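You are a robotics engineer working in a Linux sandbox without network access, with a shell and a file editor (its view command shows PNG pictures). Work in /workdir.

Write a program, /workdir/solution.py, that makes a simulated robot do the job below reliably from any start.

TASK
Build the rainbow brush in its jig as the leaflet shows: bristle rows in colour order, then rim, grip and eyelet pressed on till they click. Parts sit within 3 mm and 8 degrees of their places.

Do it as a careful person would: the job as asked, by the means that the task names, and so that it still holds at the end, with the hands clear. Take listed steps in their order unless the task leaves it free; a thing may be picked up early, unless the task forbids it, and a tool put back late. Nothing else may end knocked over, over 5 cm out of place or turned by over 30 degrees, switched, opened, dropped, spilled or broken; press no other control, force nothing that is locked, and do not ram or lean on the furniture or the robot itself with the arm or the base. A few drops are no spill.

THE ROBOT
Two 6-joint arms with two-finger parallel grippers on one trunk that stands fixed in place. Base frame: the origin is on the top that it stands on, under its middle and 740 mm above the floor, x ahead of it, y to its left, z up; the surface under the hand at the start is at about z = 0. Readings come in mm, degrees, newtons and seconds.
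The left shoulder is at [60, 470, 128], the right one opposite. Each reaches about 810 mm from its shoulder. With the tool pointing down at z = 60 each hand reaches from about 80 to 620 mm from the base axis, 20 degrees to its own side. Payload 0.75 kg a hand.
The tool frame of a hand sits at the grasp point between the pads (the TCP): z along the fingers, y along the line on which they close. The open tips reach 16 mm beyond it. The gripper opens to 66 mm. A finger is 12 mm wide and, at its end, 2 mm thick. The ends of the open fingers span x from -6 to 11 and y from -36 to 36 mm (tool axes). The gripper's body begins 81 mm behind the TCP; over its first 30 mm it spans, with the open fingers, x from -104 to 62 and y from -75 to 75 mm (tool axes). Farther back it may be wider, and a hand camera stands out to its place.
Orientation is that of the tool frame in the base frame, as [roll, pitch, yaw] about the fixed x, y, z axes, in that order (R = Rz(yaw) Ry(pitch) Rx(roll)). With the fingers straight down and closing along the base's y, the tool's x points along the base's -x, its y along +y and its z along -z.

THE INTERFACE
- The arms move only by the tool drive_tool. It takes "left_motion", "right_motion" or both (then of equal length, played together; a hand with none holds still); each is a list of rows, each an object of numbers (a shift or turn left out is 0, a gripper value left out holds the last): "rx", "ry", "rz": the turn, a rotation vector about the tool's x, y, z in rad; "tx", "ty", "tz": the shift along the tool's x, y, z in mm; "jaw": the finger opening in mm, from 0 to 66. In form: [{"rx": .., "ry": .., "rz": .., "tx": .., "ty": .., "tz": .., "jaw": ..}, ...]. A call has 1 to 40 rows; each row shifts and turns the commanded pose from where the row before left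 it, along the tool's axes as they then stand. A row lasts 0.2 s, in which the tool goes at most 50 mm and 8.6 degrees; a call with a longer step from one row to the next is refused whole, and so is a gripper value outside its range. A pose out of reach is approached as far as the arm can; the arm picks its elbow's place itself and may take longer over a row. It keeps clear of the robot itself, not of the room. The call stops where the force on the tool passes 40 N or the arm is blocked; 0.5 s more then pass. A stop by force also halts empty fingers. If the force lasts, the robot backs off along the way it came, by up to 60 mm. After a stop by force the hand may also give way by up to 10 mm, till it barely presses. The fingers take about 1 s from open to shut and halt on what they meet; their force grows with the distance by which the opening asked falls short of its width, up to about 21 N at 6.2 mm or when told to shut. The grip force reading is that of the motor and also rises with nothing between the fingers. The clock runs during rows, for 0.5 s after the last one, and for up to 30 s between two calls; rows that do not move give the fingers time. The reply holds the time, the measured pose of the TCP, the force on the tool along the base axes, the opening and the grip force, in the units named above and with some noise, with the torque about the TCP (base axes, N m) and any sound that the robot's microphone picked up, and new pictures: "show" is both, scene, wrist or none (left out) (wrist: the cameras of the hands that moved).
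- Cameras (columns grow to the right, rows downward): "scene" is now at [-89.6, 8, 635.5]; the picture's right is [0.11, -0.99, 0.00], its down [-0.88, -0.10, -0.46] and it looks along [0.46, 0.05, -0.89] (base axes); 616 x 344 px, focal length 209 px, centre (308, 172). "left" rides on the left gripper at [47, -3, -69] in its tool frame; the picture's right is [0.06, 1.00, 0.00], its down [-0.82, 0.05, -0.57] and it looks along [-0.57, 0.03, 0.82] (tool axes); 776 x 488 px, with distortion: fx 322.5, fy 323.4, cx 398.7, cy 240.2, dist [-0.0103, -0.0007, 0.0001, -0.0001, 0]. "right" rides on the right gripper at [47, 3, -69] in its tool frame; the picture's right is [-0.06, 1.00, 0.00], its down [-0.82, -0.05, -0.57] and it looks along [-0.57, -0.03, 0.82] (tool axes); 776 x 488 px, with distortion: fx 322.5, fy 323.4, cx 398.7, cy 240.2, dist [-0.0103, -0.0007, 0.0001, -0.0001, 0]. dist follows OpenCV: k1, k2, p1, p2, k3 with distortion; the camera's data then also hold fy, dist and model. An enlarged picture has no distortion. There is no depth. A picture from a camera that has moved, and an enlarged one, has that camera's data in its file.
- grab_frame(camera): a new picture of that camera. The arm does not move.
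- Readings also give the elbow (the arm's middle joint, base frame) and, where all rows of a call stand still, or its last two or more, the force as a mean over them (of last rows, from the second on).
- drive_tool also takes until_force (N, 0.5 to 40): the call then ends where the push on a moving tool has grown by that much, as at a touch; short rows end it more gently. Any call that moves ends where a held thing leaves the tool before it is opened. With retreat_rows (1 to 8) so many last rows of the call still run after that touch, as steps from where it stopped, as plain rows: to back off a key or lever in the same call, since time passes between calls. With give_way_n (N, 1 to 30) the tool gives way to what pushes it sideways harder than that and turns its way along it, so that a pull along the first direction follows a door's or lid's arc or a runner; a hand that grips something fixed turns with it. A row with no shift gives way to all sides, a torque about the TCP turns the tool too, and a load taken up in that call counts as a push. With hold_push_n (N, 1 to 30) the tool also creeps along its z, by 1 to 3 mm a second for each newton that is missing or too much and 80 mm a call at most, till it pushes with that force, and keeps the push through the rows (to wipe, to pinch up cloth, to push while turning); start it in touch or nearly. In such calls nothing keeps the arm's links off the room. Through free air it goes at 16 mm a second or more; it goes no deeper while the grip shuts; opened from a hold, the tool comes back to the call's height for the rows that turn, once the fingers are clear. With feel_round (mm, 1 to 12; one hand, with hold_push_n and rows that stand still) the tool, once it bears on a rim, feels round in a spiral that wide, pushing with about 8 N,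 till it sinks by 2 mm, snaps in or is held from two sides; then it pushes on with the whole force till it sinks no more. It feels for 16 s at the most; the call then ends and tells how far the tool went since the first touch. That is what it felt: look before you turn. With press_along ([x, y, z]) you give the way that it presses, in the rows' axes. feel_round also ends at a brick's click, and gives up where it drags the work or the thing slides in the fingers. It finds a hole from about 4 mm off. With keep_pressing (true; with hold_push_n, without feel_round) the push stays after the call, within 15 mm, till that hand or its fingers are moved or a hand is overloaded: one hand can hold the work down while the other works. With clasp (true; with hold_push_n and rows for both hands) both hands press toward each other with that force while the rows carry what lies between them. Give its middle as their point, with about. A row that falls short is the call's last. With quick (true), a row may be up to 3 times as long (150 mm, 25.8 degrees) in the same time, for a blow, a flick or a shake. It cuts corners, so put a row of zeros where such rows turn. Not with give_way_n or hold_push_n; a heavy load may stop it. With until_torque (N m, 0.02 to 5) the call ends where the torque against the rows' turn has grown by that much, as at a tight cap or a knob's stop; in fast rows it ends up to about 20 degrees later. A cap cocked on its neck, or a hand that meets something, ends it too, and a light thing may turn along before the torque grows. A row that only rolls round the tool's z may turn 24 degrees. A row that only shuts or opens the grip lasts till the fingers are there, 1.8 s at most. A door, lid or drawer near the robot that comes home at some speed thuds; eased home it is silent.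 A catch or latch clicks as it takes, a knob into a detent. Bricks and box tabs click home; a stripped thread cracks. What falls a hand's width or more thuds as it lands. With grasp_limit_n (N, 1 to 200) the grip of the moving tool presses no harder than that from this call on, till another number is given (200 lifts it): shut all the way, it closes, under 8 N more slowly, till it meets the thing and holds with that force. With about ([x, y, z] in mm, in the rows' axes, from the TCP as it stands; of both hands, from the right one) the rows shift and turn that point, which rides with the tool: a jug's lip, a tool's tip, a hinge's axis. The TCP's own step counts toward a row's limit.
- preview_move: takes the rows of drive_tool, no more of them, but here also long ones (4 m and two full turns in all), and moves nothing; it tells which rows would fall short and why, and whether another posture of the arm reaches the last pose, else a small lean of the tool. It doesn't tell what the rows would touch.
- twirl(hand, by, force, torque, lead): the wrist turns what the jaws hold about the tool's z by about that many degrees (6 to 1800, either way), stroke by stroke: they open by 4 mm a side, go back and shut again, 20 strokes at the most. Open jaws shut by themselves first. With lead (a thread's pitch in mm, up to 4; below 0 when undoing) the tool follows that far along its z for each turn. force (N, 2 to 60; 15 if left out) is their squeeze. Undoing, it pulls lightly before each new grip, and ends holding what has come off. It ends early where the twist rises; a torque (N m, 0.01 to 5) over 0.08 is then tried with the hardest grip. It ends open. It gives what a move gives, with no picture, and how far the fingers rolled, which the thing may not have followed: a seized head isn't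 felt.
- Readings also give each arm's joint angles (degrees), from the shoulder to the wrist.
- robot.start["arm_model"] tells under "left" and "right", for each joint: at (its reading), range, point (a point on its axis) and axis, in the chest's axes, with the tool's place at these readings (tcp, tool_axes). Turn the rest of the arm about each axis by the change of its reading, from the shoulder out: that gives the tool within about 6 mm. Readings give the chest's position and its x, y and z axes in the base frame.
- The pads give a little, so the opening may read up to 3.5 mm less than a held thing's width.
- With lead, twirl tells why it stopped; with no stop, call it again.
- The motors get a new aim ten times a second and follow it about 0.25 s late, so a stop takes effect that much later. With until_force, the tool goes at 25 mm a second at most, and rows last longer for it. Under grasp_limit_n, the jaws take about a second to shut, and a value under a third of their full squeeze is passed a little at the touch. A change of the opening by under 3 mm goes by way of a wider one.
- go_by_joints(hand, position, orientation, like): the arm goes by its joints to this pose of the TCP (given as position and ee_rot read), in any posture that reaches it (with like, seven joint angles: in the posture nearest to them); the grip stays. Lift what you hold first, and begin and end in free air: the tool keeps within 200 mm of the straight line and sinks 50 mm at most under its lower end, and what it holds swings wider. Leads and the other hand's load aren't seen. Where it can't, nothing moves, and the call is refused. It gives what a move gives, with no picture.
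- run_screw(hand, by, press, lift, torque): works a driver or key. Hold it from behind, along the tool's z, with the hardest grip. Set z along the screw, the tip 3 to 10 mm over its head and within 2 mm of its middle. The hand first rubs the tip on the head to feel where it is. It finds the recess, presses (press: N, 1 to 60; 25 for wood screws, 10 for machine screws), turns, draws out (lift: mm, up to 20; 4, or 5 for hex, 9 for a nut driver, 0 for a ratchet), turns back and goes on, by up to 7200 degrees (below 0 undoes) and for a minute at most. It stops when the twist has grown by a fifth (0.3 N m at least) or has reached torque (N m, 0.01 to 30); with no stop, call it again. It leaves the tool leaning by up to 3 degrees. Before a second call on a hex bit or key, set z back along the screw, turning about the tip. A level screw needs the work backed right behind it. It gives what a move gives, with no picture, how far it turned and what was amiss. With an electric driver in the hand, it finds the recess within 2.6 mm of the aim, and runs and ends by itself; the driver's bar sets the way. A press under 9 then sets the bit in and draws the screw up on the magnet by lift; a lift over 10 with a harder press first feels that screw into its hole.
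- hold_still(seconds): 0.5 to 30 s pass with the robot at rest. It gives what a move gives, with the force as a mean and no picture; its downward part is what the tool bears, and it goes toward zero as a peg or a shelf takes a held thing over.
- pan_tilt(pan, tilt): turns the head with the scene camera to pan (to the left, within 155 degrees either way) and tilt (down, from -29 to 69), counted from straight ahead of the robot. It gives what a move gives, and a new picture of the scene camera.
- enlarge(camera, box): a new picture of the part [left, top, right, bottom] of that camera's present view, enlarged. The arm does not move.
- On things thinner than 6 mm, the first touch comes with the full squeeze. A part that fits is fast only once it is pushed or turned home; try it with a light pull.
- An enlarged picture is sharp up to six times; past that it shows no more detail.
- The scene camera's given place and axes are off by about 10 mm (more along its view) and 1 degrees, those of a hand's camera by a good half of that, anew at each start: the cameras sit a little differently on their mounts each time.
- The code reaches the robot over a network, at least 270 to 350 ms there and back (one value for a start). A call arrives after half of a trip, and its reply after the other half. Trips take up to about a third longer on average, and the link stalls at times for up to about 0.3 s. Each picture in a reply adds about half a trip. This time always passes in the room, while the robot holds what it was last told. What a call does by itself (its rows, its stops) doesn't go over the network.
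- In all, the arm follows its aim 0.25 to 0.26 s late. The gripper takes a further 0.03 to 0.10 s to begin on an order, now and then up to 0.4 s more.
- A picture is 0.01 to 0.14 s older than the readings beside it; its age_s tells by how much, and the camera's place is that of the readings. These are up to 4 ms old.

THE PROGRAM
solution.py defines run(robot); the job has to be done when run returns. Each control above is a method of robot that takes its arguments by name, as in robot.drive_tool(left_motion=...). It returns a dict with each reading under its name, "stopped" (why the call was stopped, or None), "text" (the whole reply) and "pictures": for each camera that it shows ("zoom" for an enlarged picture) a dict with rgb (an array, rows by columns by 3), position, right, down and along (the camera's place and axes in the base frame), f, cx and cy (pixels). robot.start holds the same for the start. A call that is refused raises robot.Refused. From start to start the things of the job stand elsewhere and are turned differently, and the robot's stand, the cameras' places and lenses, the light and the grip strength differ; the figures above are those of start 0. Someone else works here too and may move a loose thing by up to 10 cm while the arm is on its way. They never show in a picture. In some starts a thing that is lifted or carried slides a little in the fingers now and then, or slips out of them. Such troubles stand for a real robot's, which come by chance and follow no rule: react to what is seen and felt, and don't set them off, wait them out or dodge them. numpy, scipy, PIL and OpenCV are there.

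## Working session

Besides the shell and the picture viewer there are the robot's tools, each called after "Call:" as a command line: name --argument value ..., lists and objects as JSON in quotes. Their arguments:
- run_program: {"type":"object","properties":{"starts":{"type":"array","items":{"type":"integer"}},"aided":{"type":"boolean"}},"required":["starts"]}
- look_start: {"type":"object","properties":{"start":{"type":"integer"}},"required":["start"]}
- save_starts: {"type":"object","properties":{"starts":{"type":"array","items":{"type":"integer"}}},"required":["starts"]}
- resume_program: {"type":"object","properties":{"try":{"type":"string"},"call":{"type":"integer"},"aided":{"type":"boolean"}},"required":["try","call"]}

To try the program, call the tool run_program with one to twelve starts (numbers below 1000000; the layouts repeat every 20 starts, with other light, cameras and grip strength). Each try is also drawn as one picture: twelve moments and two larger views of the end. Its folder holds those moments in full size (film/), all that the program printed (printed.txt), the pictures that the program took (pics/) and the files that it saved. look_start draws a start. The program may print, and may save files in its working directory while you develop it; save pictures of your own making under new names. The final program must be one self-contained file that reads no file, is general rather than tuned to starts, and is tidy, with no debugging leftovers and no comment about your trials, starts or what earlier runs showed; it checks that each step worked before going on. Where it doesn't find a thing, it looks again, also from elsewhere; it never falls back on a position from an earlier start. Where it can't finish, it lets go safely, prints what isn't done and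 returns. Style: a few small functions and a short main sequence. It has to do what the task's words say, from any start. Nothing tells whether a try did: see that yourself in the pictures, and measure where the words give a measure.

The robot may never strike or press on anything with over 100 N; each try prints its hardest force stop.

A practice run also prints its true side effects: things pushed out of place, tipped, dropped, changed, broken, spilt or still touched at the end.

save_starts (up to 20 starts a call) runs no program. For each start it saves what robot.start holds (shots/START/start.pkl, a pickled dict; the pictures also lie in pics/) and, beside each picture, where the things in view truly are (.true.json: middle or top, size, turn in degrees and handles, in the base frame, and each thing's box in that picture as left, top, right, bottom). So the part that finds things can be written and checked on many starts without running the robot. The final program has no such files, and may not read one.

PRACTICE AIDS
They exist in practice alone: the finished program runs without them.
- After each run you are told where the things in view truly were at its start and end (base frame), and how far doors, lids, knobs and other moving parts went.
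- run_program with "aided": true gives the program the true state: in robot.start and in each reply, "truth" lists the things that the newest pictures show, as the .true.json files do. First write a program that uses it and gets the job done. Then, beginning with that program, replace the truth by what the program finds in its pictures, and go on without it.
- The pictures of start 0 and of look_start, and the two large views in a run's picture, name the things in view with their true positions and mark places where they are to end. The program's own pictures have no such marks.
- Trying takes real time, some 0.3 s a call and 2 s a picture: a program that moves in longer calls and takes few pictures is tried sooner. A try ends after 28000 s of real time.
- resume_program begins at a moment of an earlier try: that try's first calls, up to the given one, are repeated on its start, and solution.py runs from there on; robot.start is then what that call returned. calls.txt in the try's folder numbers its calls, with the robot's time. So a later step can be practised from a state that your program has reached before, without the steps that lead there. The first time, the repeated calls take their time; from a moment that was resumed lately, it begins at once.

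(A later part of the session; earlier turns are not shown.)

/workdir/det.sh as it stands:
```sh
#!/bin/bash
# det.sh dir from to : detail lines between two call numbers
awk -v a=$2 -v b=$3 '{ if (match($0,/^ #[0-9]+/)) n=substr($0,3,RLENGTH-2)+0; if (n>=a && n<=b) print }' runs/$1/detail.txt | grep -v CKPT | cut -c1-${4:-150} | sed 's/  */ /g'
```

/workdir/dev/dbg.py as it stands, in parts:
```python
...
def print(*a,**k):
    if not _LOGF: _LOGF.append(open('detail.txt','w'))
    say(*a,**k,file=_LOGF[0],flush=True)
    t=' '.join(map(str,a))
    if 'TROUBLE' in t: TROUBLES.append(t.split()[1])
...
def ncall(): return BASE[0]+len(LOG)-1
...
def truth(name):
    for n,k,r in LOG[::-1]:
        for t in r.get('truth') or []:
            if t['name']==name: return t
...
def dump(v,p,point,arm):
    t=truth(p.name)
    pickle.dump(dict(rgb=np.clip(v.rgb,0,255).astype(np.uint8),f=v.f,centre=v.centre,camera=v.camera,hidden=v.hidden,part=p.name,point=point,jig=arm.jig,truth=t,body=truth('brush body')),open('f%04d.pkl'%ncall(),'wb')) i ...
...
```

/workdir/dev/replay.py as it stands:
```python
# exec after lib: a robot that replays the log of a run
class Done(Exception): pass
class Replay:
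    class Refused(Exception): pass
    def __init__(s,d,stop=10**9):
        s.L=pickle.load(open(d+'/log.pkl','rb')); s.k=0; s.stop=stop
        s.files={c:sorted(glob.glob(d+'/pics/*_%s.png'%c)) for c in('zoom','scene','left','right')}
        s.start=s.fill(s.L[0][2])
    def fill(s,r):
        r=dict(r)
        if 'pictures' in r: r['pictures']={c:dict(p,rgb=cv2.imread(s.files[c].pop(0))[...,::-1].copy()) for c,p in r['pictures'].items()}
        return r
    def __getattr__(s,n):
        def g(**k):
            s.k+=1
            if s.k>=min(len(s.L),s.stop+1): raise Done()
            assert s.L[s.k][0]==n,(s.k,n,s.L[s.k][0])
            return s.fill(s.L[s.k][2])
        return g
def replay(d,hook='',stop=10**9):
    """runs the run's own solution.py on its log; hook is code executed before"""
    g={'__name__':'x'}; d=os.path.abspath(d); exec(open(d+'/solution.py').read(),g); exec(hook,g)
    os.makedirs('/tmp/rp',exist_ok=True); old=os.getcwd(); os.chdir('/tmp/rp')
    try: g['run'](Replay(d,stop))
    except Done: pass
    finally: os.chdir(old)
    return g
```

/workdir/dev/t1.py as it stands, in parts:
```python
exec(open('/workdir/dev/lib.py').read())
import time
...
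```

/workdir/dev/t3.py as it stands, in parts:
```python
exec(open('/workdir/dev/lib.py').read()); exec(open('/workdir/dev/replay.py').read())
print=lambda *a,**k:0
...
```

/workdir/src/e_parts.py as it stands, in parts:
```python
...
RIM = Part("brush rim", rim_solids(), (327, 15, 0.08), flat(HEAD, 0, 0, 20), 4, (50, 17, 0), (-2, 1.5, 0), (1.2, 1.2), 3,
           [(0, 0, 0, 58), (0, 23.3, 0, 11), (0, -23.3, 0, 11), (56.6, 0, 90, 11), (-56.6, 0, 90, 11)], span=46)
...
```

View /workdir/v/a.jpg

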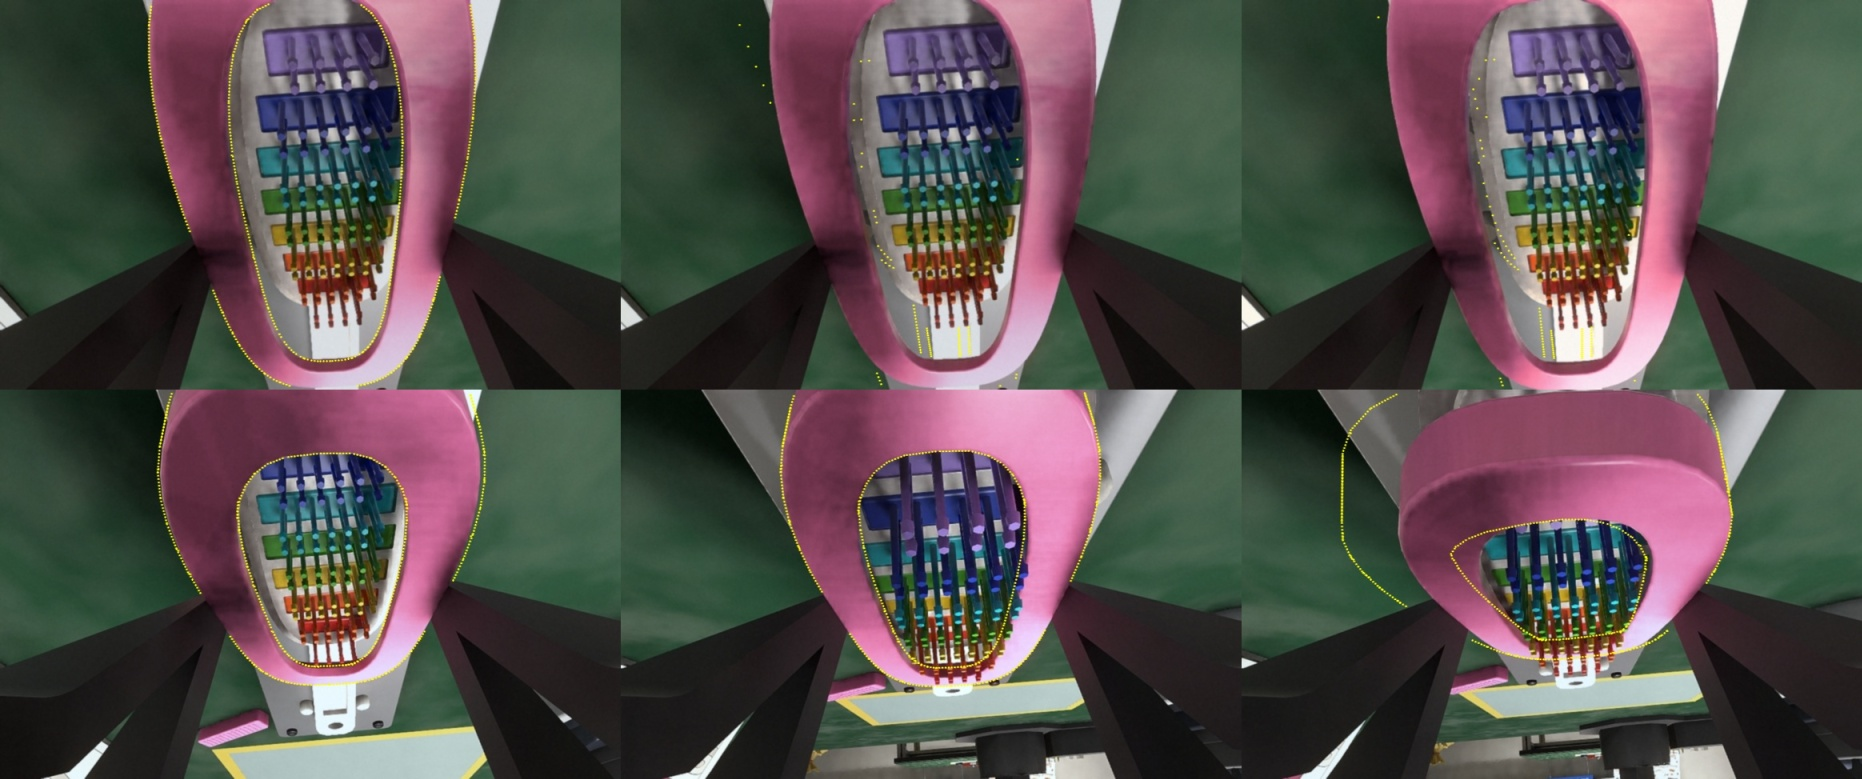

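```bash
cd /workdir && cat > dev/fits.py <<'E'
# fits.py part runs... : one line for each attempt at a seat
import sys,re,numpy as np
num=lambda s:[float(x) for x in re.findall(r'-?\d+\.?\d*(?:e-?\d+)?',s)]
def attempts(d):
    part=None; cur=None; out=[]; jig=[]; ps=[]
    for l in open(d+'/detail.txt'):
        w=l.split()
        if not w: continue
        if w[0]=='==': part=' '.join(w[1:-1])
        elif w[0]=='shut': jig=[]; ps=[]
        elif len(w)>2 and w[1]=='jig': jig.append(float(w[2]))
        elif w[0][0]=='#' and len(w)>3 and re.match(r'[01]\.\d\d$',w[2]): ps.append(float(w[2]))
        elif w[0]=='hover': v=num(l); hov=(int(v[0]),v[1:4],v[4:10])
        elif w[0]=='dip': cur=dict(run=d[5:],part=part,call=hov[0],hover=hov[1],held=hov[2],dip=num(l)[:3],jig=jig,ps=ps,press=0,miss=False,top=False,click=False); out.append(cur); jig=[]; ps=[]
        elif w[0] in('push','level'): cur[w[0]]=num(l)[:3]; cur['click']|='snap' in l or 'click' in l; cur[w[0]+'T']=num(l)[6:11]
        elif w[0]=='press' and cur: cur['press']=int(w[1]); cur['click']|='snap' in l or 'click' in l
        elif w[0]=='MISS': cur['miss']=True
        elif w[0]=='PRESS': cur['top']=True
    return out
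if __name__=='__main__':
    f=lambda v:' '.join('%4.1f'%x for x in v)
    for d in sys.argv[2:]:
        for a in attempts(d):
            if sys.argv[1] in a['part'] or (sys.argv[1]=='MISS' and a['miss']):
                print(a['run'][:3],a['run'][-3:],a['part'][:4],a['call'],'held',f(a['held'][:3:2]),'%3.0f'%a['held'][4],'|',f(a['hover'][:2]),'|',f(a['dip']),'|',f(a.get('push',[])),'|',f(a.get('level',[])),'P%d'%a['press'],'MISS'*a['miss']+'TOP'*a['top'],'c'*a['click'],'j%.2f p%.2f'%(min(a['jig']),min(a['ps'])))
E
python3 dev/fits.py rim runs/044_* runs/041_*; python3 dev/fits.py grip runs/044_* runs/041_*
```

```text
044 138 brus 404 held  1.4 -1.9  -8 | -0.3  1.2 |  0.6  1.3 -0.6 |  0.6 -2.8 -3.3 |  0.8 -0.5 -3.0 P0  c j0.87 p0.82
044 139 brus 438 held -0.7 -2.3   0 | -0.4 -0.3 |  2.2  1.0 -1.5 | -2.5 -2.5 -4.9 | -1.9 -1.2 -3.7 P0  c j0.82 p0.85
044 140 brus 620 held -2.5 -5.4  19 | -4.9 -0.5 | -2.9  1.2  2.6 | -4.5 -1.2  1.4 | -3.9 -1.0  4.2 P0   j0.48 p0.29
044 141 brus 427 held -0.7 -2.5  -4 | -0.4  0.4 |  1.6  1.7  0.1 | -1.4 -1.4 -3.7 | -0.9 -0.2 -3.4 P0  c j0.73 p0.89
044 142 brus 371 held  0.7 -3.0  -6 | -0.6  1.3 | -1.9  2.5  5.4 | -5.2 -3.7 -0.9 | -4.1 -0.8 -1.6 P15 MISS  j0.74 p0.91
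044 142 brus 383 held  0.5 -2.3  -6 |  0.1  0.9 |  0.5  0.5 -0.4 | -3.2 -1.6 -3.0 | -3.2 -1.2 -1.6 P0  c j0.73 p0.79
044 144 brus 390 held  0.0 -2.2  -3 | -0.0 -0.2 |  0.6  2.6 -1.3 | -1.4 -2.4 -4.7 | -0.5 -0.8 -3.7 P0  c j0.87 p0.79
044 145 brus 431 held -0.6 -2.4  -8 | -0.4 -0.5 |  1.8  0.0 -2.1 | -2.6 -3.0 -4.6 | -1.6 -2.1 -3.4 P0  c j0.76 p0.73
044 149 brus 377 held  2.5 -2.6  -8 |  1.0  0.7 |  1.8  0.2 -2.1 |  0.5 -2.6 -4.1 |  1.3  0.3 -3.1 P0  c j0.93 p0.81
044 150 brus 371 held  0.4 -1.6  -7 |  0.4  1.1 |  2.1  1.0 -1.9 | -0.6 -2.7 -2.8 | -0.2 -1.0 -3.0 P0  c j0.76 p0.85
044 151 brus 426 held  2.0 -1.3 -33 |  0.4  1.4 |  0.9  2.4 -2.0 | -1.9 -2.0 -2.9 | -3.6 -1.0 -1.7 P15 MISS  j0.88 p0.15
044 151 brus 509 held -0.6 -2.3  12 |  0.4  0.4 |  0.3  1.7  3.6 |  0.4  0.4  3.2 | -0.3 -0.4  5.1 P0   j0.60 p0.70
044 152 brus 399 held -0.6 -2.8  -1 | -0.8  0.3 | -0.3  2.1  4.5 | -2.0 -2.8 -5.2 | -1.8 -0.1 -3.6 P0  c j0.85 p0.51
044 153 brus 507 held -0.8 -2.0  -6 | -0.1  0.7 |  0.7  0.9 -1.9 | -1.8 -3.0 -4.7 | -1.4 -1.9 -3.1 P0  c j0.94 p0.84
041 103 brus 378 held -1.6 -3.9  -8 | -0.1 -0.2 |  1.1  1.1 -1.0 | -0.5 -1.5 -3.4 |  0.0 -0.1 -2.7 P0  c j0.82 p0.81
041 106 brus 429 held  0.5 -6.3  13 | -1.3  0.0 |  0.9  1.3 -0.8 | -6.1 -5.2 -2.1 | -4.7 -1.2 -1.9 P10  c j0.78 p0.78
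041 106 brus 628 held -0.4 -4.1  -8 | -0.2  0.4 |  2.1  1.4 -1.3 | -2.7 -0.9 -2.2 | -3.5 -0.8 -0.5 P0 MISS  j0.29 p0.69
041 106 brus 637 held -0.2 -4.0 -12 |  0.6 -0.2 |  1.1  0.7 -0.8 | -5.4 -1.4 -2.3 | -5.0 -1.2 -0.3 P0 MISS  j0.65 p0.69
041 106 brus 648 held  0.3 -3.9 -17 |  0.3 -0.5 |  1.5  0.3  1.3 | -5.2 -2.7 -1.0 | -5.4 -2.1  2.2 P0 MISS  j0.50 p0.42
041 106 brus 696 held -0.1 -4.1  -8 |  1.4  0.2 |  0.6  1.3 -0.2 | -4.4 -0.7 -2.3 | -4.6 -0.2 -0.2 P0 MISS  j0.28 p0.67
041 106 brus 711 held  0.1 -4.0 -13 |  0.5 -1.9 |  1.2 -1.0  0.1 | -10.7 -8.7 -1.0 | -3.9 -2.3  0.7 P0 MISS  j0.64 p0.69
041 106 brus 720 held  0.6 -3.9 -17 |  0.8  0.0 |  0.8  2.6  3.7 |  |  P0   j0.35 p0.42
041 107 brus 420 held -1.3 -3.8  -7 |  0.5  1.1 |  1.4  1.9 -2.2 | -1.9 -1.1 -3.3 | -1.8  0.2 -3.5 P0  c j0.84 p0.79
041 108 brus 474 held -1.1 -2.1  -8 |  0.3  1.0 |  1.8  1.7 -2.2 | -2.3 -1.6 -3.9 | -1.6 -0.7 -2.9 P0  c j0.81 p0.69
041 110 brus 462 held -1.0 -3.5  -8 |  0.3  0.9 |  0.9  1.6 -2.3 | -0.4 -1.9 -2.9 | -0.1 -1.2 -2.7 P0  c j0.60 p0.82
041 112 brus 425 held -0.3 -4.1  -3 | -0.8  0.8 |  1.2  2.1 -1.4 | -0.2 -2.1 -4.5 | -0.1 -0.4 -3.1 P0  c j0.92 p0.82
041 113 brus 773 held  1.1 -4.1  -9 |  0.2 -0.5 |  1.7  0.9 -1.9 | -1.2 -1.5 -4.1 | -1.0 -0.2 -3.6 P0  c j0.89 p0.83
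041 114 brus 636 held  1.4 -3.3  -8 |  0.6 -1.4 |  1.1  0.8 -0.9 | -0.9 -1.9 -2.9 | -0.5  0.4 -3.0 P0  c j0.96 p0.80
041 116 brus 378 held -0.5 -4.4  -8 |  1.1 -0.5 |  2.2  1.2 -1.9 | -1.8 -1.6 -3.6 | -0.6 -0.5 -2.9 P0  c j0.89 p0.88
041 117 brus 508 held  2.4 -4.5 -16 |  0.6 -0.1 |  2.2  1.3 -2.4 | -0.0 -1.5 -4.2 |  0.4 -0.6 -3.4 P0  c j0.87 p0.85
044 138 hand 431 held  7.0 -7.0 -24 |  1.0  0.3 | -2.7 -0.1  1.6 |  4.8  7.8 -1.5 |  4.5  7.9  0.3 P0 MISS  j0.92 p0.81
044 138 hand 440 held  7.1 -7.1 -25 | -0.3 -0.6 | -2.0  0.9  2.3 |  |  P0   j0.73 p0.76
044 138 hand 476 held  1.6 -7.1 -24 | -0.4 -0.4 | -0.5 -1.4 -0.5 |  |  P0   j0.93 p0.89
044 138 hand 512 held  3.6 -6.5 -24 |  0.1 -1.1 | -1.5 -0.3  1.3 |  |  P0   j0.87 p0.88
044 138 hand 552 held  1.0 -6.8  -9 |  0.6  1.4 | -1.9 -1.5  0.7 | -0.8 -0.5 -0.6 |  0.1 -0.9 -1.6 P5  c j0.84 p0.86
044 139 hand 470 held -0.4 -6.8  -8 |  0.9  0.7 | -0.8 -2.1  0.4 |  0.1  0.3 -3.5 | -0.5  0.0 -1.7 P5  c j0.95 p0.85
044 141 hand 463 held  0.3 -6.9  -8 |  0.8  0.1 | -2.2 -0.0 -1.9 |  0.8  0.9 -2.6 | -1.3  0.4  0.7 P0 MISS  j0.93 p0.86
044 141 hand 472 held  0.2 -6.2  -6 |  0.1  1.3 | -1.5 -1.3 -0.2 |  1.4  1.0 -3.5 |  0.3 -0.1 -0.4 P0 MISS  j0.94 p0.77
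044 141 hand 485 held  0.1 -7.5  -8 |  0.8 -0.7 | -1.4 -1.4 -1.0 |  1.1  1.3 -3.4 | -0.1 -0.2 -1.2 P5  c j0.92 p0.80
044 142 hand 417 held  1.0 -5.9  -8 | -0.9  0.8 | -3.0 -1.8  1.9 | -2.8  0.2  1.6 | -3.7 -0.9  2.8 P0 MISS  j0.62 p0.84
044 142 hand 426 held  0.7 -6.1  -6 |  0.7 -0.1 | -2.6 -1.1  1.7 | -1.9 -0.4  1.3 | -2.8 -1.4  2.3 P0 MISS  j0.60 p0.88
044 142 hand 435 held  0.5 -6.0  -5 |  1.0  0.9 | -2.4 -0.9 -1.8 |  0.9 -0.7 -3.3 |  0.5 -0.9 -3.0 P0  c j0.58 p0.91
044 144 hand 422 held -0.9 -5.9  -8 | -0.1 -0.9 | -0.9 -1.9 -0.9 |  0.2  0.3 -2.0 | -0.2  0.1 -0.8 P0 MISS  j0.90 p0.80
044 144 hand 431 held -0.9 -5.9  -8 |  0.1 -0.4 | -2.1 -1.5  0.1 | -0.1  0.2 -2.5 | -0.7 -0.2 -1.3 P5  c j0.92 p0.82
044 145 hand 460 held  5.1 -8.4 -10 |  0.8 -0.2 | -1.2 -0.5  0.6 |  1.8  1.3 -0.5 | -0.3  0.3 -0.5 P0 MISS  j0.75 p0.88
044 145 hand 471 held  5.3 -8.1 -11 | -0.5  0.5 | -2.6  0.4  0.7 |  1.2  0.6 -1.2 |  1.0 -0.1 -2.2 P5  c j0.86 p0.84
044 149 hand 409 held  5.2 -9.7 -23 |  0.7 -1.2 | -1.9 -1.0  1.2 |  2.4  4.2 -0.2 |  5.0  7.3  0.3 P0 MISS  j0.89 p0.85
044 149 hand 418 held  5.0 -9.5 -22 |  0.1  0.5 | -0.8 -1.0 -1.1 |  1.8  0.2 -4.1 |  1.6 -0.1 -3.3 P0  c j0.79 p0.80
044 150 hand 433 held  1.3 -7.9  -9 |  0.8 -0.1 | -1.1 -0.2 -0.8 | -0.1  0.0 -2.4 | -1.4 -0.5 -1.6 P5  c j0.92 p0.85
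044 152 hand 433 held  1.4 -6.4  -8 |  1.1 -0.6 | -1.9 -1.4  0.1 | -0.8  0.6 -2.0 | -0.6  0.5 -1.1 P5  c j0.87 p0.78
044 153 hand 540 held -0.6 -7.4   0 |  1.5 -0.2 |  0.4 -1.5 -2.3 |  0.9  0.1 -3.9 |  0.3  0.1 -3.5 P0  c j0.87 p0.92
041 103 hand 413 held  0.7 -6.9  -9 |  1.0 -0.4 | -1.0 -1.9 -0.2 |  0.7  1.0 -4.3 | -0.5 -0.3 -1.9 P5  c j0.96 p0.89
041 107 hand 458 held  0.6 -8.7  -7 |  0.7  0.9 | -2.9 -2.3 -0.1 |  0.5  0.2 -1.6 | -0.6 -0.5 -1.8 P5  c j0.87 p0.80
041 108 hand 503 held  1.3 -5.8 -16 |  0.1  0.6 | -1.0 -0.2 -0.2 |  2.2  1.8 -2.4 |  0.9  1.6 -2.5 P5  c j0.83 p0.87
041 110 hand 503 held  0.4 -5.0  -8 | -0.8  0.1 | -0.9 -1.5 -1.4 |  1.2 -0.4 -2.4 | -0.2 -0.7 -1.7 P5  c j0.93 p0.73
041 112 hand 464 held  0.0 -5.6  -7 |  0.9 -0.4 | -2.5 -1.3 -0.0 | -0.9  0.6 -0.2 | -1.6 -0.3  0.9 P0 MISS  j0.93 p0.77
041 112 hand 473 held  0.2 -5.8  -8 |  0.2 -0.0 | -0.4 -1.3 -0.3 |  0.4 -0.6 -2.1 | -0.5 -0.7 -1.6 P5  c j0.87 p0.82
041 113 hand 809 held -0.3 -5.8  -0 | -0.1  0.4 | -1.6 -2.0 -1.1 |  0.3  2.2 -1.8 | -0.4  1.5 -3.5 P0  c j0.85 p0.90
041 114 hand 669 held  1.8 -5.9 -16 |  0.0 -0.9 | -0.3 -2.5 -0.6 |  2.3  1.2 -3.4 |  1.2  0.8 -2.6 P0  c j0.90 p0.85
041 116 hand 411 held  0.3 -6.4  -8 |  0.2  1.1 | -1.7 -2.0 -0.6 |  1.5  2.1 -1.4 |  0.3  1.6 -1.8 P5  c j0.89 p0.93
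041 117 hand 541 held  0.7 -6.3  -8 | -0.6  0.8 | -0.9 -0.6 -1.3 |  1.7  2.2 -3.2 | -0.0  0.8 -3.1 P0  c j0.94 p0.89
```

```bash
cd /workdir && python3 dev/fits.py eyelet runs/044_* ; python3 dev/fits.py MISS runs/044_* | grep -v "hang\|brus\|hand"; python3 dev/fits.py row runs/044_* | wc -l
```

```text
044 138 hang 616 held  0.6 -11.5   2 |  0.1 -0.3 | -2.4  0.5 -1.1 | -0.5 -1.2 -2.2 | -1.0 -0.4 -5.4 P5 TOP c j0.97 p0.86
044 139 hang 534 held -4.5 -3.7   2 | -0.0  0.3 | -2.3 -1.3  0.1 |  0.2  0.1 -0.1 | -1.0  2.5 -0.7 P0 MISS  j0.89 p0.84
044 139 hang 543 held -4.4 -4.2   1 | -0.2  0.3 | -1.9 -0.0 -0.4 |  0.2  0.9 -0.6 | -1.0  4.2 -1.0 P8 MISS  j0.96 p0.76
044 139 hang 554 held -4.3 -4.1   1 | -0.5  0.9 | -3.0  1.2  0.6 |  0.1  1.5 -0.6 | -0.7  2.8 -0.9 P0 MISS  j0.87 p0.77
044 139 hang 563 held -4.4 -4.5   1 |  0.1  0.4 | -3.7  0.9  1.5 | -0.1  0.6 -0.8 | -0.4  1.9 -1.4 P8 MISS  j0.93 p0.77
044 139 hang 607 held -2.0 -6.3   4 |  0.1  0.9 | -2.2  0.5 -1.4 | -1.4 -0.1 -2.6 | -1.8  0.2 -3.7 P25 TOP  j0.94 p0.88
044 141 hang 518 held -0.7 -7.7  -7 | -0.6 -0.6 | -3.1  1.2  0.8 | -0.9  1.9 -1.9 | -1.2 -0.2 -4.5 P8 MISS  j0.88 p0.81
044 141 hang 529 held  0.7 -5.4  -6 | -0.3  1.1 | -2.1  0.4 -0.8 |  1.2  1.8 -2.6 |  0.4  0.8 -4.4 P8 MISS  j0.92 p0.73
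044 141 hang 546 held  0.9 -5.4  -6 |  0.4  1.2 | -3.6  0.7  0.9 |  1.1  1.8 -2.8 |  0.5  0.4 -4.3 P8 MISS  j0.89 p0.76
044 141 hang 557 held  1.1 -5.3  -6 | -0.7  0.7 | -2.0  1.1 -0.6 |  1.5  1.6 -2.3 | -0.6  1.2 -4.3 P8 MISS  j0.89 p0.67
044 141 hang 597 held -0.1 -7.7  -7 | -0.4  1.1 | -2.3  0.5 -0.9 | -0.5  1.2 -3.1 | -0.6  0.3 -4.4 P5 TOP c j0.95 p0.82
044 142 hang 497 held -1.9 -6.2   4 |  0.7  0.2 | -2.9 -1.0 -0.5 | -0.7 -1.0 -2.4 | -0.2 -0.5 -5.8 P5 TOP c j0.92 p0.87
044 144 hang 501 held -1.5 -7.5   3 |  0.4  0.7 | -3.9  1.8  2.5 |  3.0  5.1 -0.6 |  0.5  3.0 -1.4 P8 MISS  j0.93 p0.85
044 144 hang 512 held -1.3 -7.4   3 | -0.9  0.5 | -2.6 -0.8 -2.0 | -1.3  0.0 -4.2 | -0.8 -0.4 -3.6 P5 TOP c j0.95 p0.72
044 145 hang 500 held -1.9 -7.0  -6 | -0.6  0.9 | -3.9  0.7  1.5 | -1.3  0.2 -1.7 | -1.3 -0.5 -4.1 P5 TOP c j0.94 p0.89
044 149 hang 450 held  2.4 -6.9  -9 | -0.1  1.3 | -3.2  1.1  0.8 |  1.5  0.4 -4.2 | -0.2  0.2 -4.3 P8  c j0.88 p0.79
044 150 hang 465 held  0.1 -6.9  -6 |  0.2  1.1 | -1.1 -1.0 -2.6 | -0.3  0.0 -3.4 | -0.1  0.4 -4.0 P5 TOP c j0.94 p0.89
044 152 hang 471 held -2.2 -7.9   3 | -0.4  0.4 | -3.7  0.8 -0.0 | -1.1  0.0 -2.6 | -0.7  0.9 -2.9 P5 TOP c j0.90 p0.86
044 153 hang 616 held -2.4 -7.4  10 |  0.3  0.4 | -2.2  0.4 -1.5 | -1.4 -0.5 -3.1 | -0.8 -1.6 -5.6 P5 TOP c j0.97 p0.75
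044 138 oran 132 held  3.5 -18.2  -9 |  0.6 -1.0 | -1.1 -1.4 -0.9 |  0.8  0.4 -1.5 |  0.6  5.4 -0.6 P0 MISS  j0.79 p0.93
044 145 yell 177 held  2.3 -13.1  -7 |  0.0 -0.0 | -0.6 -1.6  0.6 |  0.6 -0.4  0.1 | -4.0  2.9  1.4 P0 MISS  j0.74 p0.82
044 145 yell 186 held  2.7 -17.0  -7 |  0.7  0.3 | -1.2 -1.9 -0.1 | -1.0  0.2 -0.3 | -3.4  2.0  0.9 P0 MISS  j0.79 p0.84
044 145 yell 197 held  2.8 -16.3  -6 |  0.1 -0.3 | -2.5 -0.6  0.8 | -0.6  0.0  0.4 | -2.5  0.5  1.0 P0 MISS  j0.75 p0.82
044 145 yell 212 held  3.0 -15.5  -6 |  0.5 -0.4 | -1.6 -0.9  1.4 | -1.0  0.2  1.3 | -4.5  1.6  2.2 P0 MISS  j0.77 p0.80
044 151 yell 121 held  1.9 -12.2 -15 |  1.2 -0.1 | -2.4 -1.0 -0.5 | -2.7 -0.1 -0.6 | -6.2  0.7  0.4 P0 MISS  j0.80 p0.86
044 151 teal 268 held  3.8 -12.1 -16 |  0.4  0.3 | -0.7 -1.1 -1.5 | -0.9  0.2 -1.5 | -6.4  0.3 -0.5 P0 MISS  j0.80 p0.89
044 153 teal 211 held -2.0 -12.3   1 | -0.1  0.7 | -1.1 -0.6  0.3 | -1.4 -0.2  0.4 | -3.8 -0.1  0.4 P0 MISS  j0.78 p0.90
044 153 teal 226 held -1.8 -12.3  -0 |  0.7 -1.0 | -1.6 -2.0 -0.3 | -1.2 -0.1 -0.3 | -4.0 -0.1 -0.2 P0 MISS  j0.77 p0.87
044 153 blue 319 held -0.0 -12.8  -8 | -0.0 -0.2 | -1.8 -2.1 -0.3 | -1.8 -0.5 -0.3 | -7.8  0.6 -0.4 P0 MISS  j0.81 p0.87
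94
```

```bash
cd /workdir && ./det.sh 044_start145 170 250 | grep "dip\|push\|level\|seen\|shut" | cut -c1-120; ./det.sh 044_start153 205 240 | grep "dip\|push\|level\|seen\|shut"| cut -c1-120; ./det.sh 044_start141 510 600 | grep "dip\|push\|level\|seen\|press"| cut -c1-120 | head -14;  ./det.sh 044_start139 530 640 | grep "dip\|push\|level\|seen\|press\|home\|PRESS"| cut -c1-120 | sed -n '1,5p;18,40p'
```

```text
 dip [-0.56 -1.57 0.56] [0.1, 0.4, 6.4] [([371.0, -126.0, 39.0], 90.0, 12)]
 push [ 0.61 -0.36 0.08] [-7.1, 1.8, 12.2] [([373.0, -127.0, 38.0], 92.0, 11)]
 level [-4. 2.85 1.41] [-5.7, -4.7, 9.4] [([375.0, -120.0, 38.0], 91.0, 0), ([371.0, -86.0, 16.0], -90.0, 0)]
 seen [-4.17 2.48 1.14] [([375.0, -120.0, 38.0], 91.0, 0)]
 dip [-1.25 -1.85 -0.11] [-0.1, -1.1, 8.4] [([371.0, -126.0, 39.0], 91.0, 12)]
 push [-1.02 0.24 -0.33] [-6.4, 1.6, 14.4] [([373.0, -126.0, 38.0], 92.0, 12)]
 level [-3.37 2.03 0.88] [-5.5, -5.4, 10.0] [([374.0, -121.0, 38.0], 91.0, 1), ([371.0, -86.0, 16.0], -90.0, 0)]
 seen [-3.8 1.39 0.82] [([374.0, -121.0, 38.0], 91.0, 1)]
 dip [-2.46 -0.6 0.8 ] [-3.6, -1.3, 3.8] [([372.0, -124.0, 39.0], 91.0, 12)]
 push [-0.57 0.02 0.44] [-4.9, 2.4, 12.3] [([373.0, -126.0, 38.0], 92.0, 11)]
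 level [-2.45 0.52 1.01] [-7.7, -7.6, 14.3] [([373.0, -122.0, 38.0], 91.0, 1), ([371.0, -86.0, 16.0], -90.0, 0)]
 seen [-2.83 0.01 0.44] [([374.0, -121.0, 38.0], 91.0, 0)]
 dip [-1.64 -0.92 1.39] [-4.4, -5.3, 4.9] [([372.0, -125.0, 39.0], 90.0, 11)]
 push [-0.97 0.24 1.29] [-4.5, 3.0, 13.5] [([373.0, -125.0, 38.0], 91.0, 12)]
 level [-4.55 1.64 2.18] [-5.7, -6.4, 12.4] [([374.0, -120.0, 38.0], 91.0, 1), ([371.0, -86.0, 16.0], -90.0, 0)]
 seen [-4.97 1.44 0.96] [([374.0, -120.0, 38.0], 91.0, 1)]
 shut 251 width 28.5 27.8 [ 1.2 -3.8 1.6 0.3 -0.1 0.3]
 dip [-1.14 -0.57 0.3 ] [-0.4, -2.3, 10.7] [([173.0, -155.0, 38.0], 90.0, 12)]
 push [-1.43 -0.25 0.42] [-8.2, 0.0, 15.2] [([173.0, -155.0, 38.0], 92.0, 12)]
 level [-3.83 -0.15 0.38] [-3.5, -9.5, 20.6] [([172.0, -150.0, 38.0], 91.0, 0), ([171.0, -86.0, 16.0], -90.0, 0)]
 seen [-2.58 0.15 1.31] [([172.0, -150.0, 38.0], 91.0, 0)]
 dip [-1.65 -2.05 -0.3 ] [-0.5, -2.6, 12.1] [([171.0, -155.0, 38.0], 90.0, 12)]
 push [-1.19 -0.11 -0.3 ] [-6.7, 0.6, 16.0] [([173.0, -155.0, 38.0], 91.0, 12)]
 level [-4.05 -0.06 -0.25] [-4.1, -9.1, 19.7] [([172.0, -150.0, 38.0], 90.0, 0), ([171.0, -86.0, 16.0], -90.0, 0)]
 seen [-3.06 0.11 0.61] [([172.0, -150.0, 38.0], 90.0, 0)]
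 dip [ 0.13 -1.54 -3.68] [0.8, 1.0, 2.2] [([171.0, -156.0, 35.0], 90.0, 12)]
 push [ 1.03 -0.33 -4.4 ] [-4.9, 3.9, 4.6] [([172.0, -157.0, 34.0], 90.0, 13)]
 level [ 0.45 -0.88 -8.29] [-2.7, -6.8, 7.6] [([172.0, -154.0, 29.0], 90.0, 1), ([171.0, -86.0, 16.0], -90.0, 0)]
 seen [ 0.84 -0.94 -7.07] [([172.0, -154.0, 29.0], 90.0, 1)]
 dip [-3.12 1.17 0.8 ] [-1.2, -1.9, 1.2] [([370.0, 13.0, 30.0], -36.0, 23)]
 push [-0.93 1.89 -1.9 ] [1.6, 5.4, 3.6] [([371.0, 11.0, 27.0], -36.0, 23)]
 level [-1.25 -0.18 -4.48] [-5.6, -7.8, -0.1] [([369.0, 14.0, 24.0], -39.0, 3), ([369.0, -87.0, 16.0], -90.0, 0)]
 press 4 [-0.9 0.2 1.2] [3.0, 5.7, 4.1] 
 press 8 [-0.9 0.2 1.1] [-2.3, -3.0, 1.1] 
 seen [ 3.06 0.65 -2.21] [([369.0, 14.0, 22.0], -39.0, 3)]
 dip [-2.13 0.41 -0.83] [0.8, 2.0, 2.3] [([369.0, 15.0, 27.0], -36.0, 26)]
 push [ 1.21 1.8 -2.57] [1.6, 4.9, 3.2] [([370.0, 12.0, 25.0], -36.0, 26)]
 level [ 0.38 0.79 -4.38] [-4.6, -9.3, -1.0] [([369.0, 14.0, 22.0], -39.0, 2), ([369.0, -87.0, 16.0], -90.0, 0)]
 press 4 [-0.2 -1. -1. ] [4.6, 5.5, 10.2] 
 press 8 [-0.2 -0.9 -1. ] [0.0, 0.3, 8.4] 
 seen [ 1.71 0.19 -2.38] [([369.0, 15.0, 21.0], -39.0, 3)]
 dip [-3.61 0.68 0.86] [0.9, 0.9, 1.9] [([369.0, 17.0, 28.0], -36.0, 27)]
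 push [ 1.11 1.75 -2.75] [1.8, 4.7, 4.4] [([370.0, 12.0, 25.0], -36.0, 26)]
 dip [-2.28 -1.31 0.14] [0.9, 1.5, 2.8] [([368.0, 13.0, 28.0], 75.0, 20)]
 push [ 0.19 0.08 -0.1 ] [-1.0, 1.5, 5.4] [([370.0, 10.0, 28.0], 76.0, 20)]
 level [-1.03 2.47 -0.69] [-4.0, -8.1, 1.8] [([372.0, 14.0, 27.0], 75.0, 3), ([370.0, -86.0, 16.0], -90.0, 0)]
 seen [-0.16 1.66 -0.03] [([372.0, 14.0, 27.0], 75.0, 3)]
 dip [-1.91 -0.01 -0.42] [-1.0, -3.0, 2.6] [([371.0, 11.0, 28.0], 75.0, 21)]
 press 4 [-0.5 -1.6 -4.5] [-4.5, -7.4, 4.2] 
 press 8 [-0.5 -1.3 -4.3] [-1.4, -3.5, 11.0] 
 seen [ 0.95 2.07 -0.25] [([371.0, 12.0, 27.0], 75.0, 3)]
 dip [-2.22 0.48 -1.36] [0.6, 0.6, 1.6] [([370.0, 12.0, 27.0], -167.0, 21)]
 push [-1.38 -0.07 -2.61] [-0.9, 3.8, 2.5] [([370.0, 12.0, 25.0], -166.0, 21)]
 level [-1.8 0.18 -3.74] [-4.7, -8.9, -1.0] [([369.0, 14.0, 24.0], -166.0, 3), ([369.0, -87.0, 16.0], -90.0, 0)]
 press 4 [-1.7 0.2 -0.6] [-1.5, -1.3, 1.4] 
 press 8 [-1.8 0.2 -0.3] [-4.8, -5.8, 5.1] 
 seen [-0.62 -0.39 -3.93] [([369.0, 14.0, 22.0], -166.0, 3)]
 home? 618 0.97 [-0.5 0.2 0.1 0.4 0.6 -0. ] [([370.0, 15.0, 21.0], -166.0, 0), ([370.0, -87.0, 16.0], -90.0, 0)]
 PRESS ON TOP hanging eyelet 618
 press 5 [ 2. -1.6 -1. ] [2.4, 3.6, 10.8] 
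 press 10 [ 2.1 -1.6 -1. ] [-3.7, -4.9, 9.2] 
 press 15 [ 2. -1.6 -0.9] [-0.5, 0.5, 15.3] 
 press 20 [ 2.7 -1.3 -1. ] [4.1, 10.5, 14.1] 
 press 25 [ 2.7 -1.1 -1. ] [1.4, 6.7, 26.4] 
```

```bash
cd /workdir && df -h /tmp | tail -1; cat > dev/dumpj.py <<'E'
exec(open('/workdir/dev/lib.py').read()); exec(open('/workdir/dev/replay.py').read())
os.makedirs('/tmp/sj',exist_ok=True)
for d in sys.argv[1:]:
    hook='''
save=lambda *a,**k:0
_sj=see_jig; _sh=see_held
def keep(tag,arm,v,**k):
    pickle.dump(dict(rgb=np.clip(v.rgb,0,255).astype(np.uint8),f=v.f,centre=v.centre,camera=v.camera,hidden=v.hidden.copy(),part=(arm.part or RIM).name,holding=bool(arm.part),jig=arm.jig,mount=arm.mount,held=arm.held,side=arm.side,body=truth('brush body'),truth=truth((arm.part or RIM).name),**k),open('/tmp/sj/%%s_%s_%%04d.pkl'%%(tag,ncall()),'wb'))
def see_jig(arm,v,fitted):
    keep('j',arm,v,fitted=[p.name for p in fitted]); _sj(arm,v,fitted)
def see_held(arm,v,shape):
    if shape.name==RIM.name: keep('h',arm,v)
    return _sh(arm,v,shape)
_cal=calibrate
def calibrate(arm):
    _cal(arm); pickle.dump(arm.jig,open('/tmp/sj/cal_%s_%%s.pk'%%arm.side,'wb'))
class Done(BaseException): pass
'''%(d[-3:],d[-3:])
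    class Done(BaseException): pass
    replay(d,hook,700)
E
time (python3 dev/dumpj.py runs/044_start{140,142,145,152,139,150} > /tmp/a.txt 2>&1 & python3 dev/dumpj.py runs/044_start{151,138,141,153,144,149} > /tmp/b.txt 2>&1; wait); cat /tmp/a.txt /tmp/b.txt | cut -c1-100 | tail -30; ls /tmp/sj | wc -l
```

```text
/dev/vda        252G  8.4G   73G  11% /
fitted 10 calls 494
troubles 
fitted 10 calls 634
troubles 394 571
fitted 10 calls 488
troubles 
ODD 88 AssertionError((89, 'drive_tool', 'enlarge')) (17, 'g')
ODD 90 AssertionError((92, 'go_by_joints', 'drive_tool')) (17, 'g')
ODD 91 AssertionError((94, 'drive_tool', 'enlarge')) (17, 'g')
ODD 91 AssertionError((95, 'drive_tool', 'grab_frame')) (17, 'g')
ODD 91 AssertionError((96, 'drive_tool', 'go_by_joints')) (17, 'g')
ODD 91 AssertionError((97, 'drive_tool', 'preview_move')) (17, 'g')
ODD 91 AssertionError((98, 'drive_tool', 'preview_move')) (17, 'g')
ODD 92 AssertionError((100, 'drive_tool', 'enlarge')) (17, 'g')
ODD 92 AssertionError((101, 'drive_tool', 'preview_move')) (17, 'g')
ODD 92 AssertionError((102, 'drive_tool', 'preview_move')) (17, 'g')
ODD 92 AssertionError((103, 'drive_tool', 'preview_move')) (17, 'g')
ODD 92 AssertionError((104, 'drive_tool', 'preview_move')) (17, 'g')
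fitted 1 calls 92
troubles 85 87 88 90 91 91 91 91 91 92 92 92
fitted 10 calls 638
troubles 442 478 514
fitted 10 calls 620
troubles 565
fitted 10 calls 639
troubles 
fitted 10 calls 535
troubles 
fitted 10 calls 462
troubles 
593
real	6m6.924s
user	10m21.559s
sys	0m37.047s
```

```bash
cd /workdir && wc -l src/*.py && cat mk.sh && cat src/a_geom.py src/b_shapes.py
```

```text
   55 src/a_geom.py
   93 src/b_shapes.py
  337 src/c_vision.py
  286 src/d_arm.py
  125 src/e_parts.py
  187 src/f_bench.py
  451 src/g_work.py
 1534 total
#!/bin/bash
# mk.sh experiment.py [checkpoint.pkl]
cd /workdir; cat src/[a-g]_*.py dev/dbg.py > solution.py
[ -n "$2" ] && echo "STATE='$(base64 -w0 $2)'" >> solution.py
cat dev/x_common.py $1 >> solution.py
import copy
from collections import Counter
from itertools import islice

import cv2
import numpy as np
from numpy.linalg import inv, norm
from scipy.optimize import least_squares
from scipy.spatial.transform import Rotation


# ------------------------------------------------------------------ geometry (mm, degrees)

def pose(shift=(0, 0, 0), turn=(0, 0, 0)):
    """A 4x4 pose from a shift and a rotation vector."""
    T = np.eye(4)
    T[:3, :3] = cv2.Rodrigues(np.radians(np.array(turn, float)))[0]
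    T[:3, 3] = shift
    return T


def turn_of(T):
    return Rotation.from_matrix(T[:3, :3]).as_rotvec(degrees=True)


def flat(x, y, yaw, z=0):
    return pose((x, y, z), (0, 0, yaw))


def yaw_of(T):
    return np.degrees(np.arctan2(T[1, 0] - T[0, 1], T[0, 0] + T[1, 1]))


def apply(T, points):
    return np.asarray(points) @ T[:3, :3].T + T[:3, 3]


def raised(T, dz):
    return pose((0, 0, dz)) @ T


def level(T):
    return flat(T[0, 3], T[1, 3], yaw_of(T), T[2, 3])


def tilt_of(T):
    return np.degrees(np.arccos(np.clip(T[2, 2], -1, 1)))


def between(A, B, step=30, swing=8):
    """Evenly spaced poses after A, up to B."""
    shift, turn = B[:3, 3] - A[:3, 3], turn_of(B @ inv(A))
    n = int(max(1, np.ceil(norm(shift) / step), np.ceil(norm(turn) / swing)))
    return [pose(A[:3, 3] + shift * k / n, turn * k / n) @ pose(turn=turn_of(A)) for k in range(1, n + 1)]


# ------------------------------------------------------------------ shapes, as lists of convex solids

def oval(a, b, z, power=2, n=32, at=(0, 0)):
    t = np.arange(n) * 2 * np.pi / n
    c, s = np.cos(t), np.sin(t)
    return np.c_[at[0] + a * np.sign(c) * abs(c) ** (2 / power),
                 at[1] + b * np.sign(s) * abs(s) ** (2 / power), np.full(n, z)]


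def block(width, length, height, radius):
    """A box with rounded edges, standing on z = 0."""
    ball = np.array(list(np.ndindex(2, 2, 2))[1:], float)
    ball *= radius / norm(ball, axis=1, keepdims=True)
    corner = np.array([width, length, height]) / 2 - radius + ball
    return np.vstack([corner * (1 - 2 * np.array(s)) for s in np.ndindex(2, 2, 2)]) + (0, 0, height / 2)


def row_solids(length, count, pitch):
    solids = [block(9, length, 9, 1.1)]
    for at in [(x, (k - (count - 1) / 2) * pitch) for x in (-2.2, 2.2) for k in range(count)]:
        for sections in (((1.05, 8.7), (0.75, 25.9)), ((1.17, 25.9), (0.95, 28))):
            solids.append(np.vstack([oval(r, r, z, n=6, at=at) for r, z in sections]))
    return solids


def rim_solids():
    sections = ((62, 29, 0), (62, 29, 8.2), (61.4, 28.4, 8.8), (51.2, 17.6, 8.8), (51.2, 17.6, 4))
    rings = np.stack([oval(a, b, z, 3, 48) for a, b, z in sections], 1)
    return [np.vstack([rings[k - 1], rings[k]]) for k in range(48)]


def eyelet_solids():
    return [np.vstack([oval(r, r, z) for r, z in sections])
            for sections in (((9, 6), (9, 12.5), (7.5, 14)), ((5, 0), (5, 6)))]


def finger_solids(opening, length):
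    """The last millimetres of both fingers, in the frame of the fingertips."""
    return [np.array([(x, side * (opening / 2 - 0.1 + y), -d) for d in (0, length)
                      for x in (5 + 0.225 * d, -5 - 0.34 * d) for y in (0.09 * d, 1.55 + 0.36 * d)])
            for side in (1, -1)]


SLOT_LENGTHS = (29.8, 37.8, 42.8, 44.8, 42.8, 37.8, 29.8)
HEAD, POCKET, HOLE = 54, -53, -101      # along the brush body, which is the x axis of the jig


def jig_edges():
    """Points on the jig's edges, their directions, and the sign of the brightness step outwards."""
    def outline(corners, sign, step=2.0):
        for a, b in zip(corners, np.roll(corners, -1, 0)):
            n = max(1, int(norm(b - a) / step) - 1)
            for k in range(n):
                yield [*(a + (b - a) * (k + 1) / (n + 1)), *(b - a), sign]

    def rectangle(x, width, length, z):
        return np.array([(x + u * width / 2, v * length / 2, z) for u, v in ((-1, -1), (1, -1), (1, 1), (-1, 1))])

    edges = []
    for k, length in enumerate(SLOT_LENGTHS):
        edges += outline(rectangle(HEAD + 14 * (k - 3), 9.8, length, 24), 1)
    edges += outline(oval(55.9, 24.3, 24, 3, 96, (HEAD, 0)), 0, 9)
    edges += [e for e in outline(oval(62, 29, 20, 3, 96, (HEAD, 0)), 0, 9) if e[0] > 0 or abs(e[1]) > 13]
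    handle = np.array([(-8, 11.8, 20), (-104, 14, 20), (-112, 12, 20), (-116, 7, 20)])
    edges += [e for e in outline(np.vstack([handle, handle[::-1] * (1, -1, 1)]), 0, 2.5) if e[0] < -9]
    edges += outline(rectangle(POCKET, 60.8, 15.8, 20), 1)
    edges += outline(oval(5.3, 5.3, 20, at=(HOLE, 0)), 1)
    edges += [e for e in outline(rectangle(0, 280, 92, 8), -1, 5) if abs(e[0]) < 134 or abs(e[1]) < 40]
    edges = np.array(edges)
    return edges[:, :3], edges[:, 3:6], edges[:, 6]


JIG_EDGES = jig_edges()
JIG_BLOCK = block(280, 92, 8, 1)
BRUSH_BLOCK = block(240, 62, 44, 1)
LEAFLET_BLOCK = np.array([(x, y, z) for x in (-210, 210) for y, z in ((-96, 0), (96, 0), (0, 265))], float)


def jig_height(x, y):
    """Roughly how high the jig and the brush stand."""
    brush = (abs((x - HEAD) / 65) ** 3 + abs(y / 32) ** 3 < 1) | ((abs(x + 60) < 59) & (abs(y) < 17))
    return np.where(brush, 22, 8 * ((abs(x) < 142) & (abs(y) < 48)))


def jig_plan(x, y):
    return 2 * ((abs(x) < 140) & (abs(y) < 46)) - ((abs(x) < 160) & (abs(y) < 70))


def leaflet_plan(x, y):
    """The foot of its front."""
    return 2 * ((abs(x) < 210) & (abs(y + 76) < 20)) - ((abs(x) < 240) & (abs(y + 90) < 34))
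```

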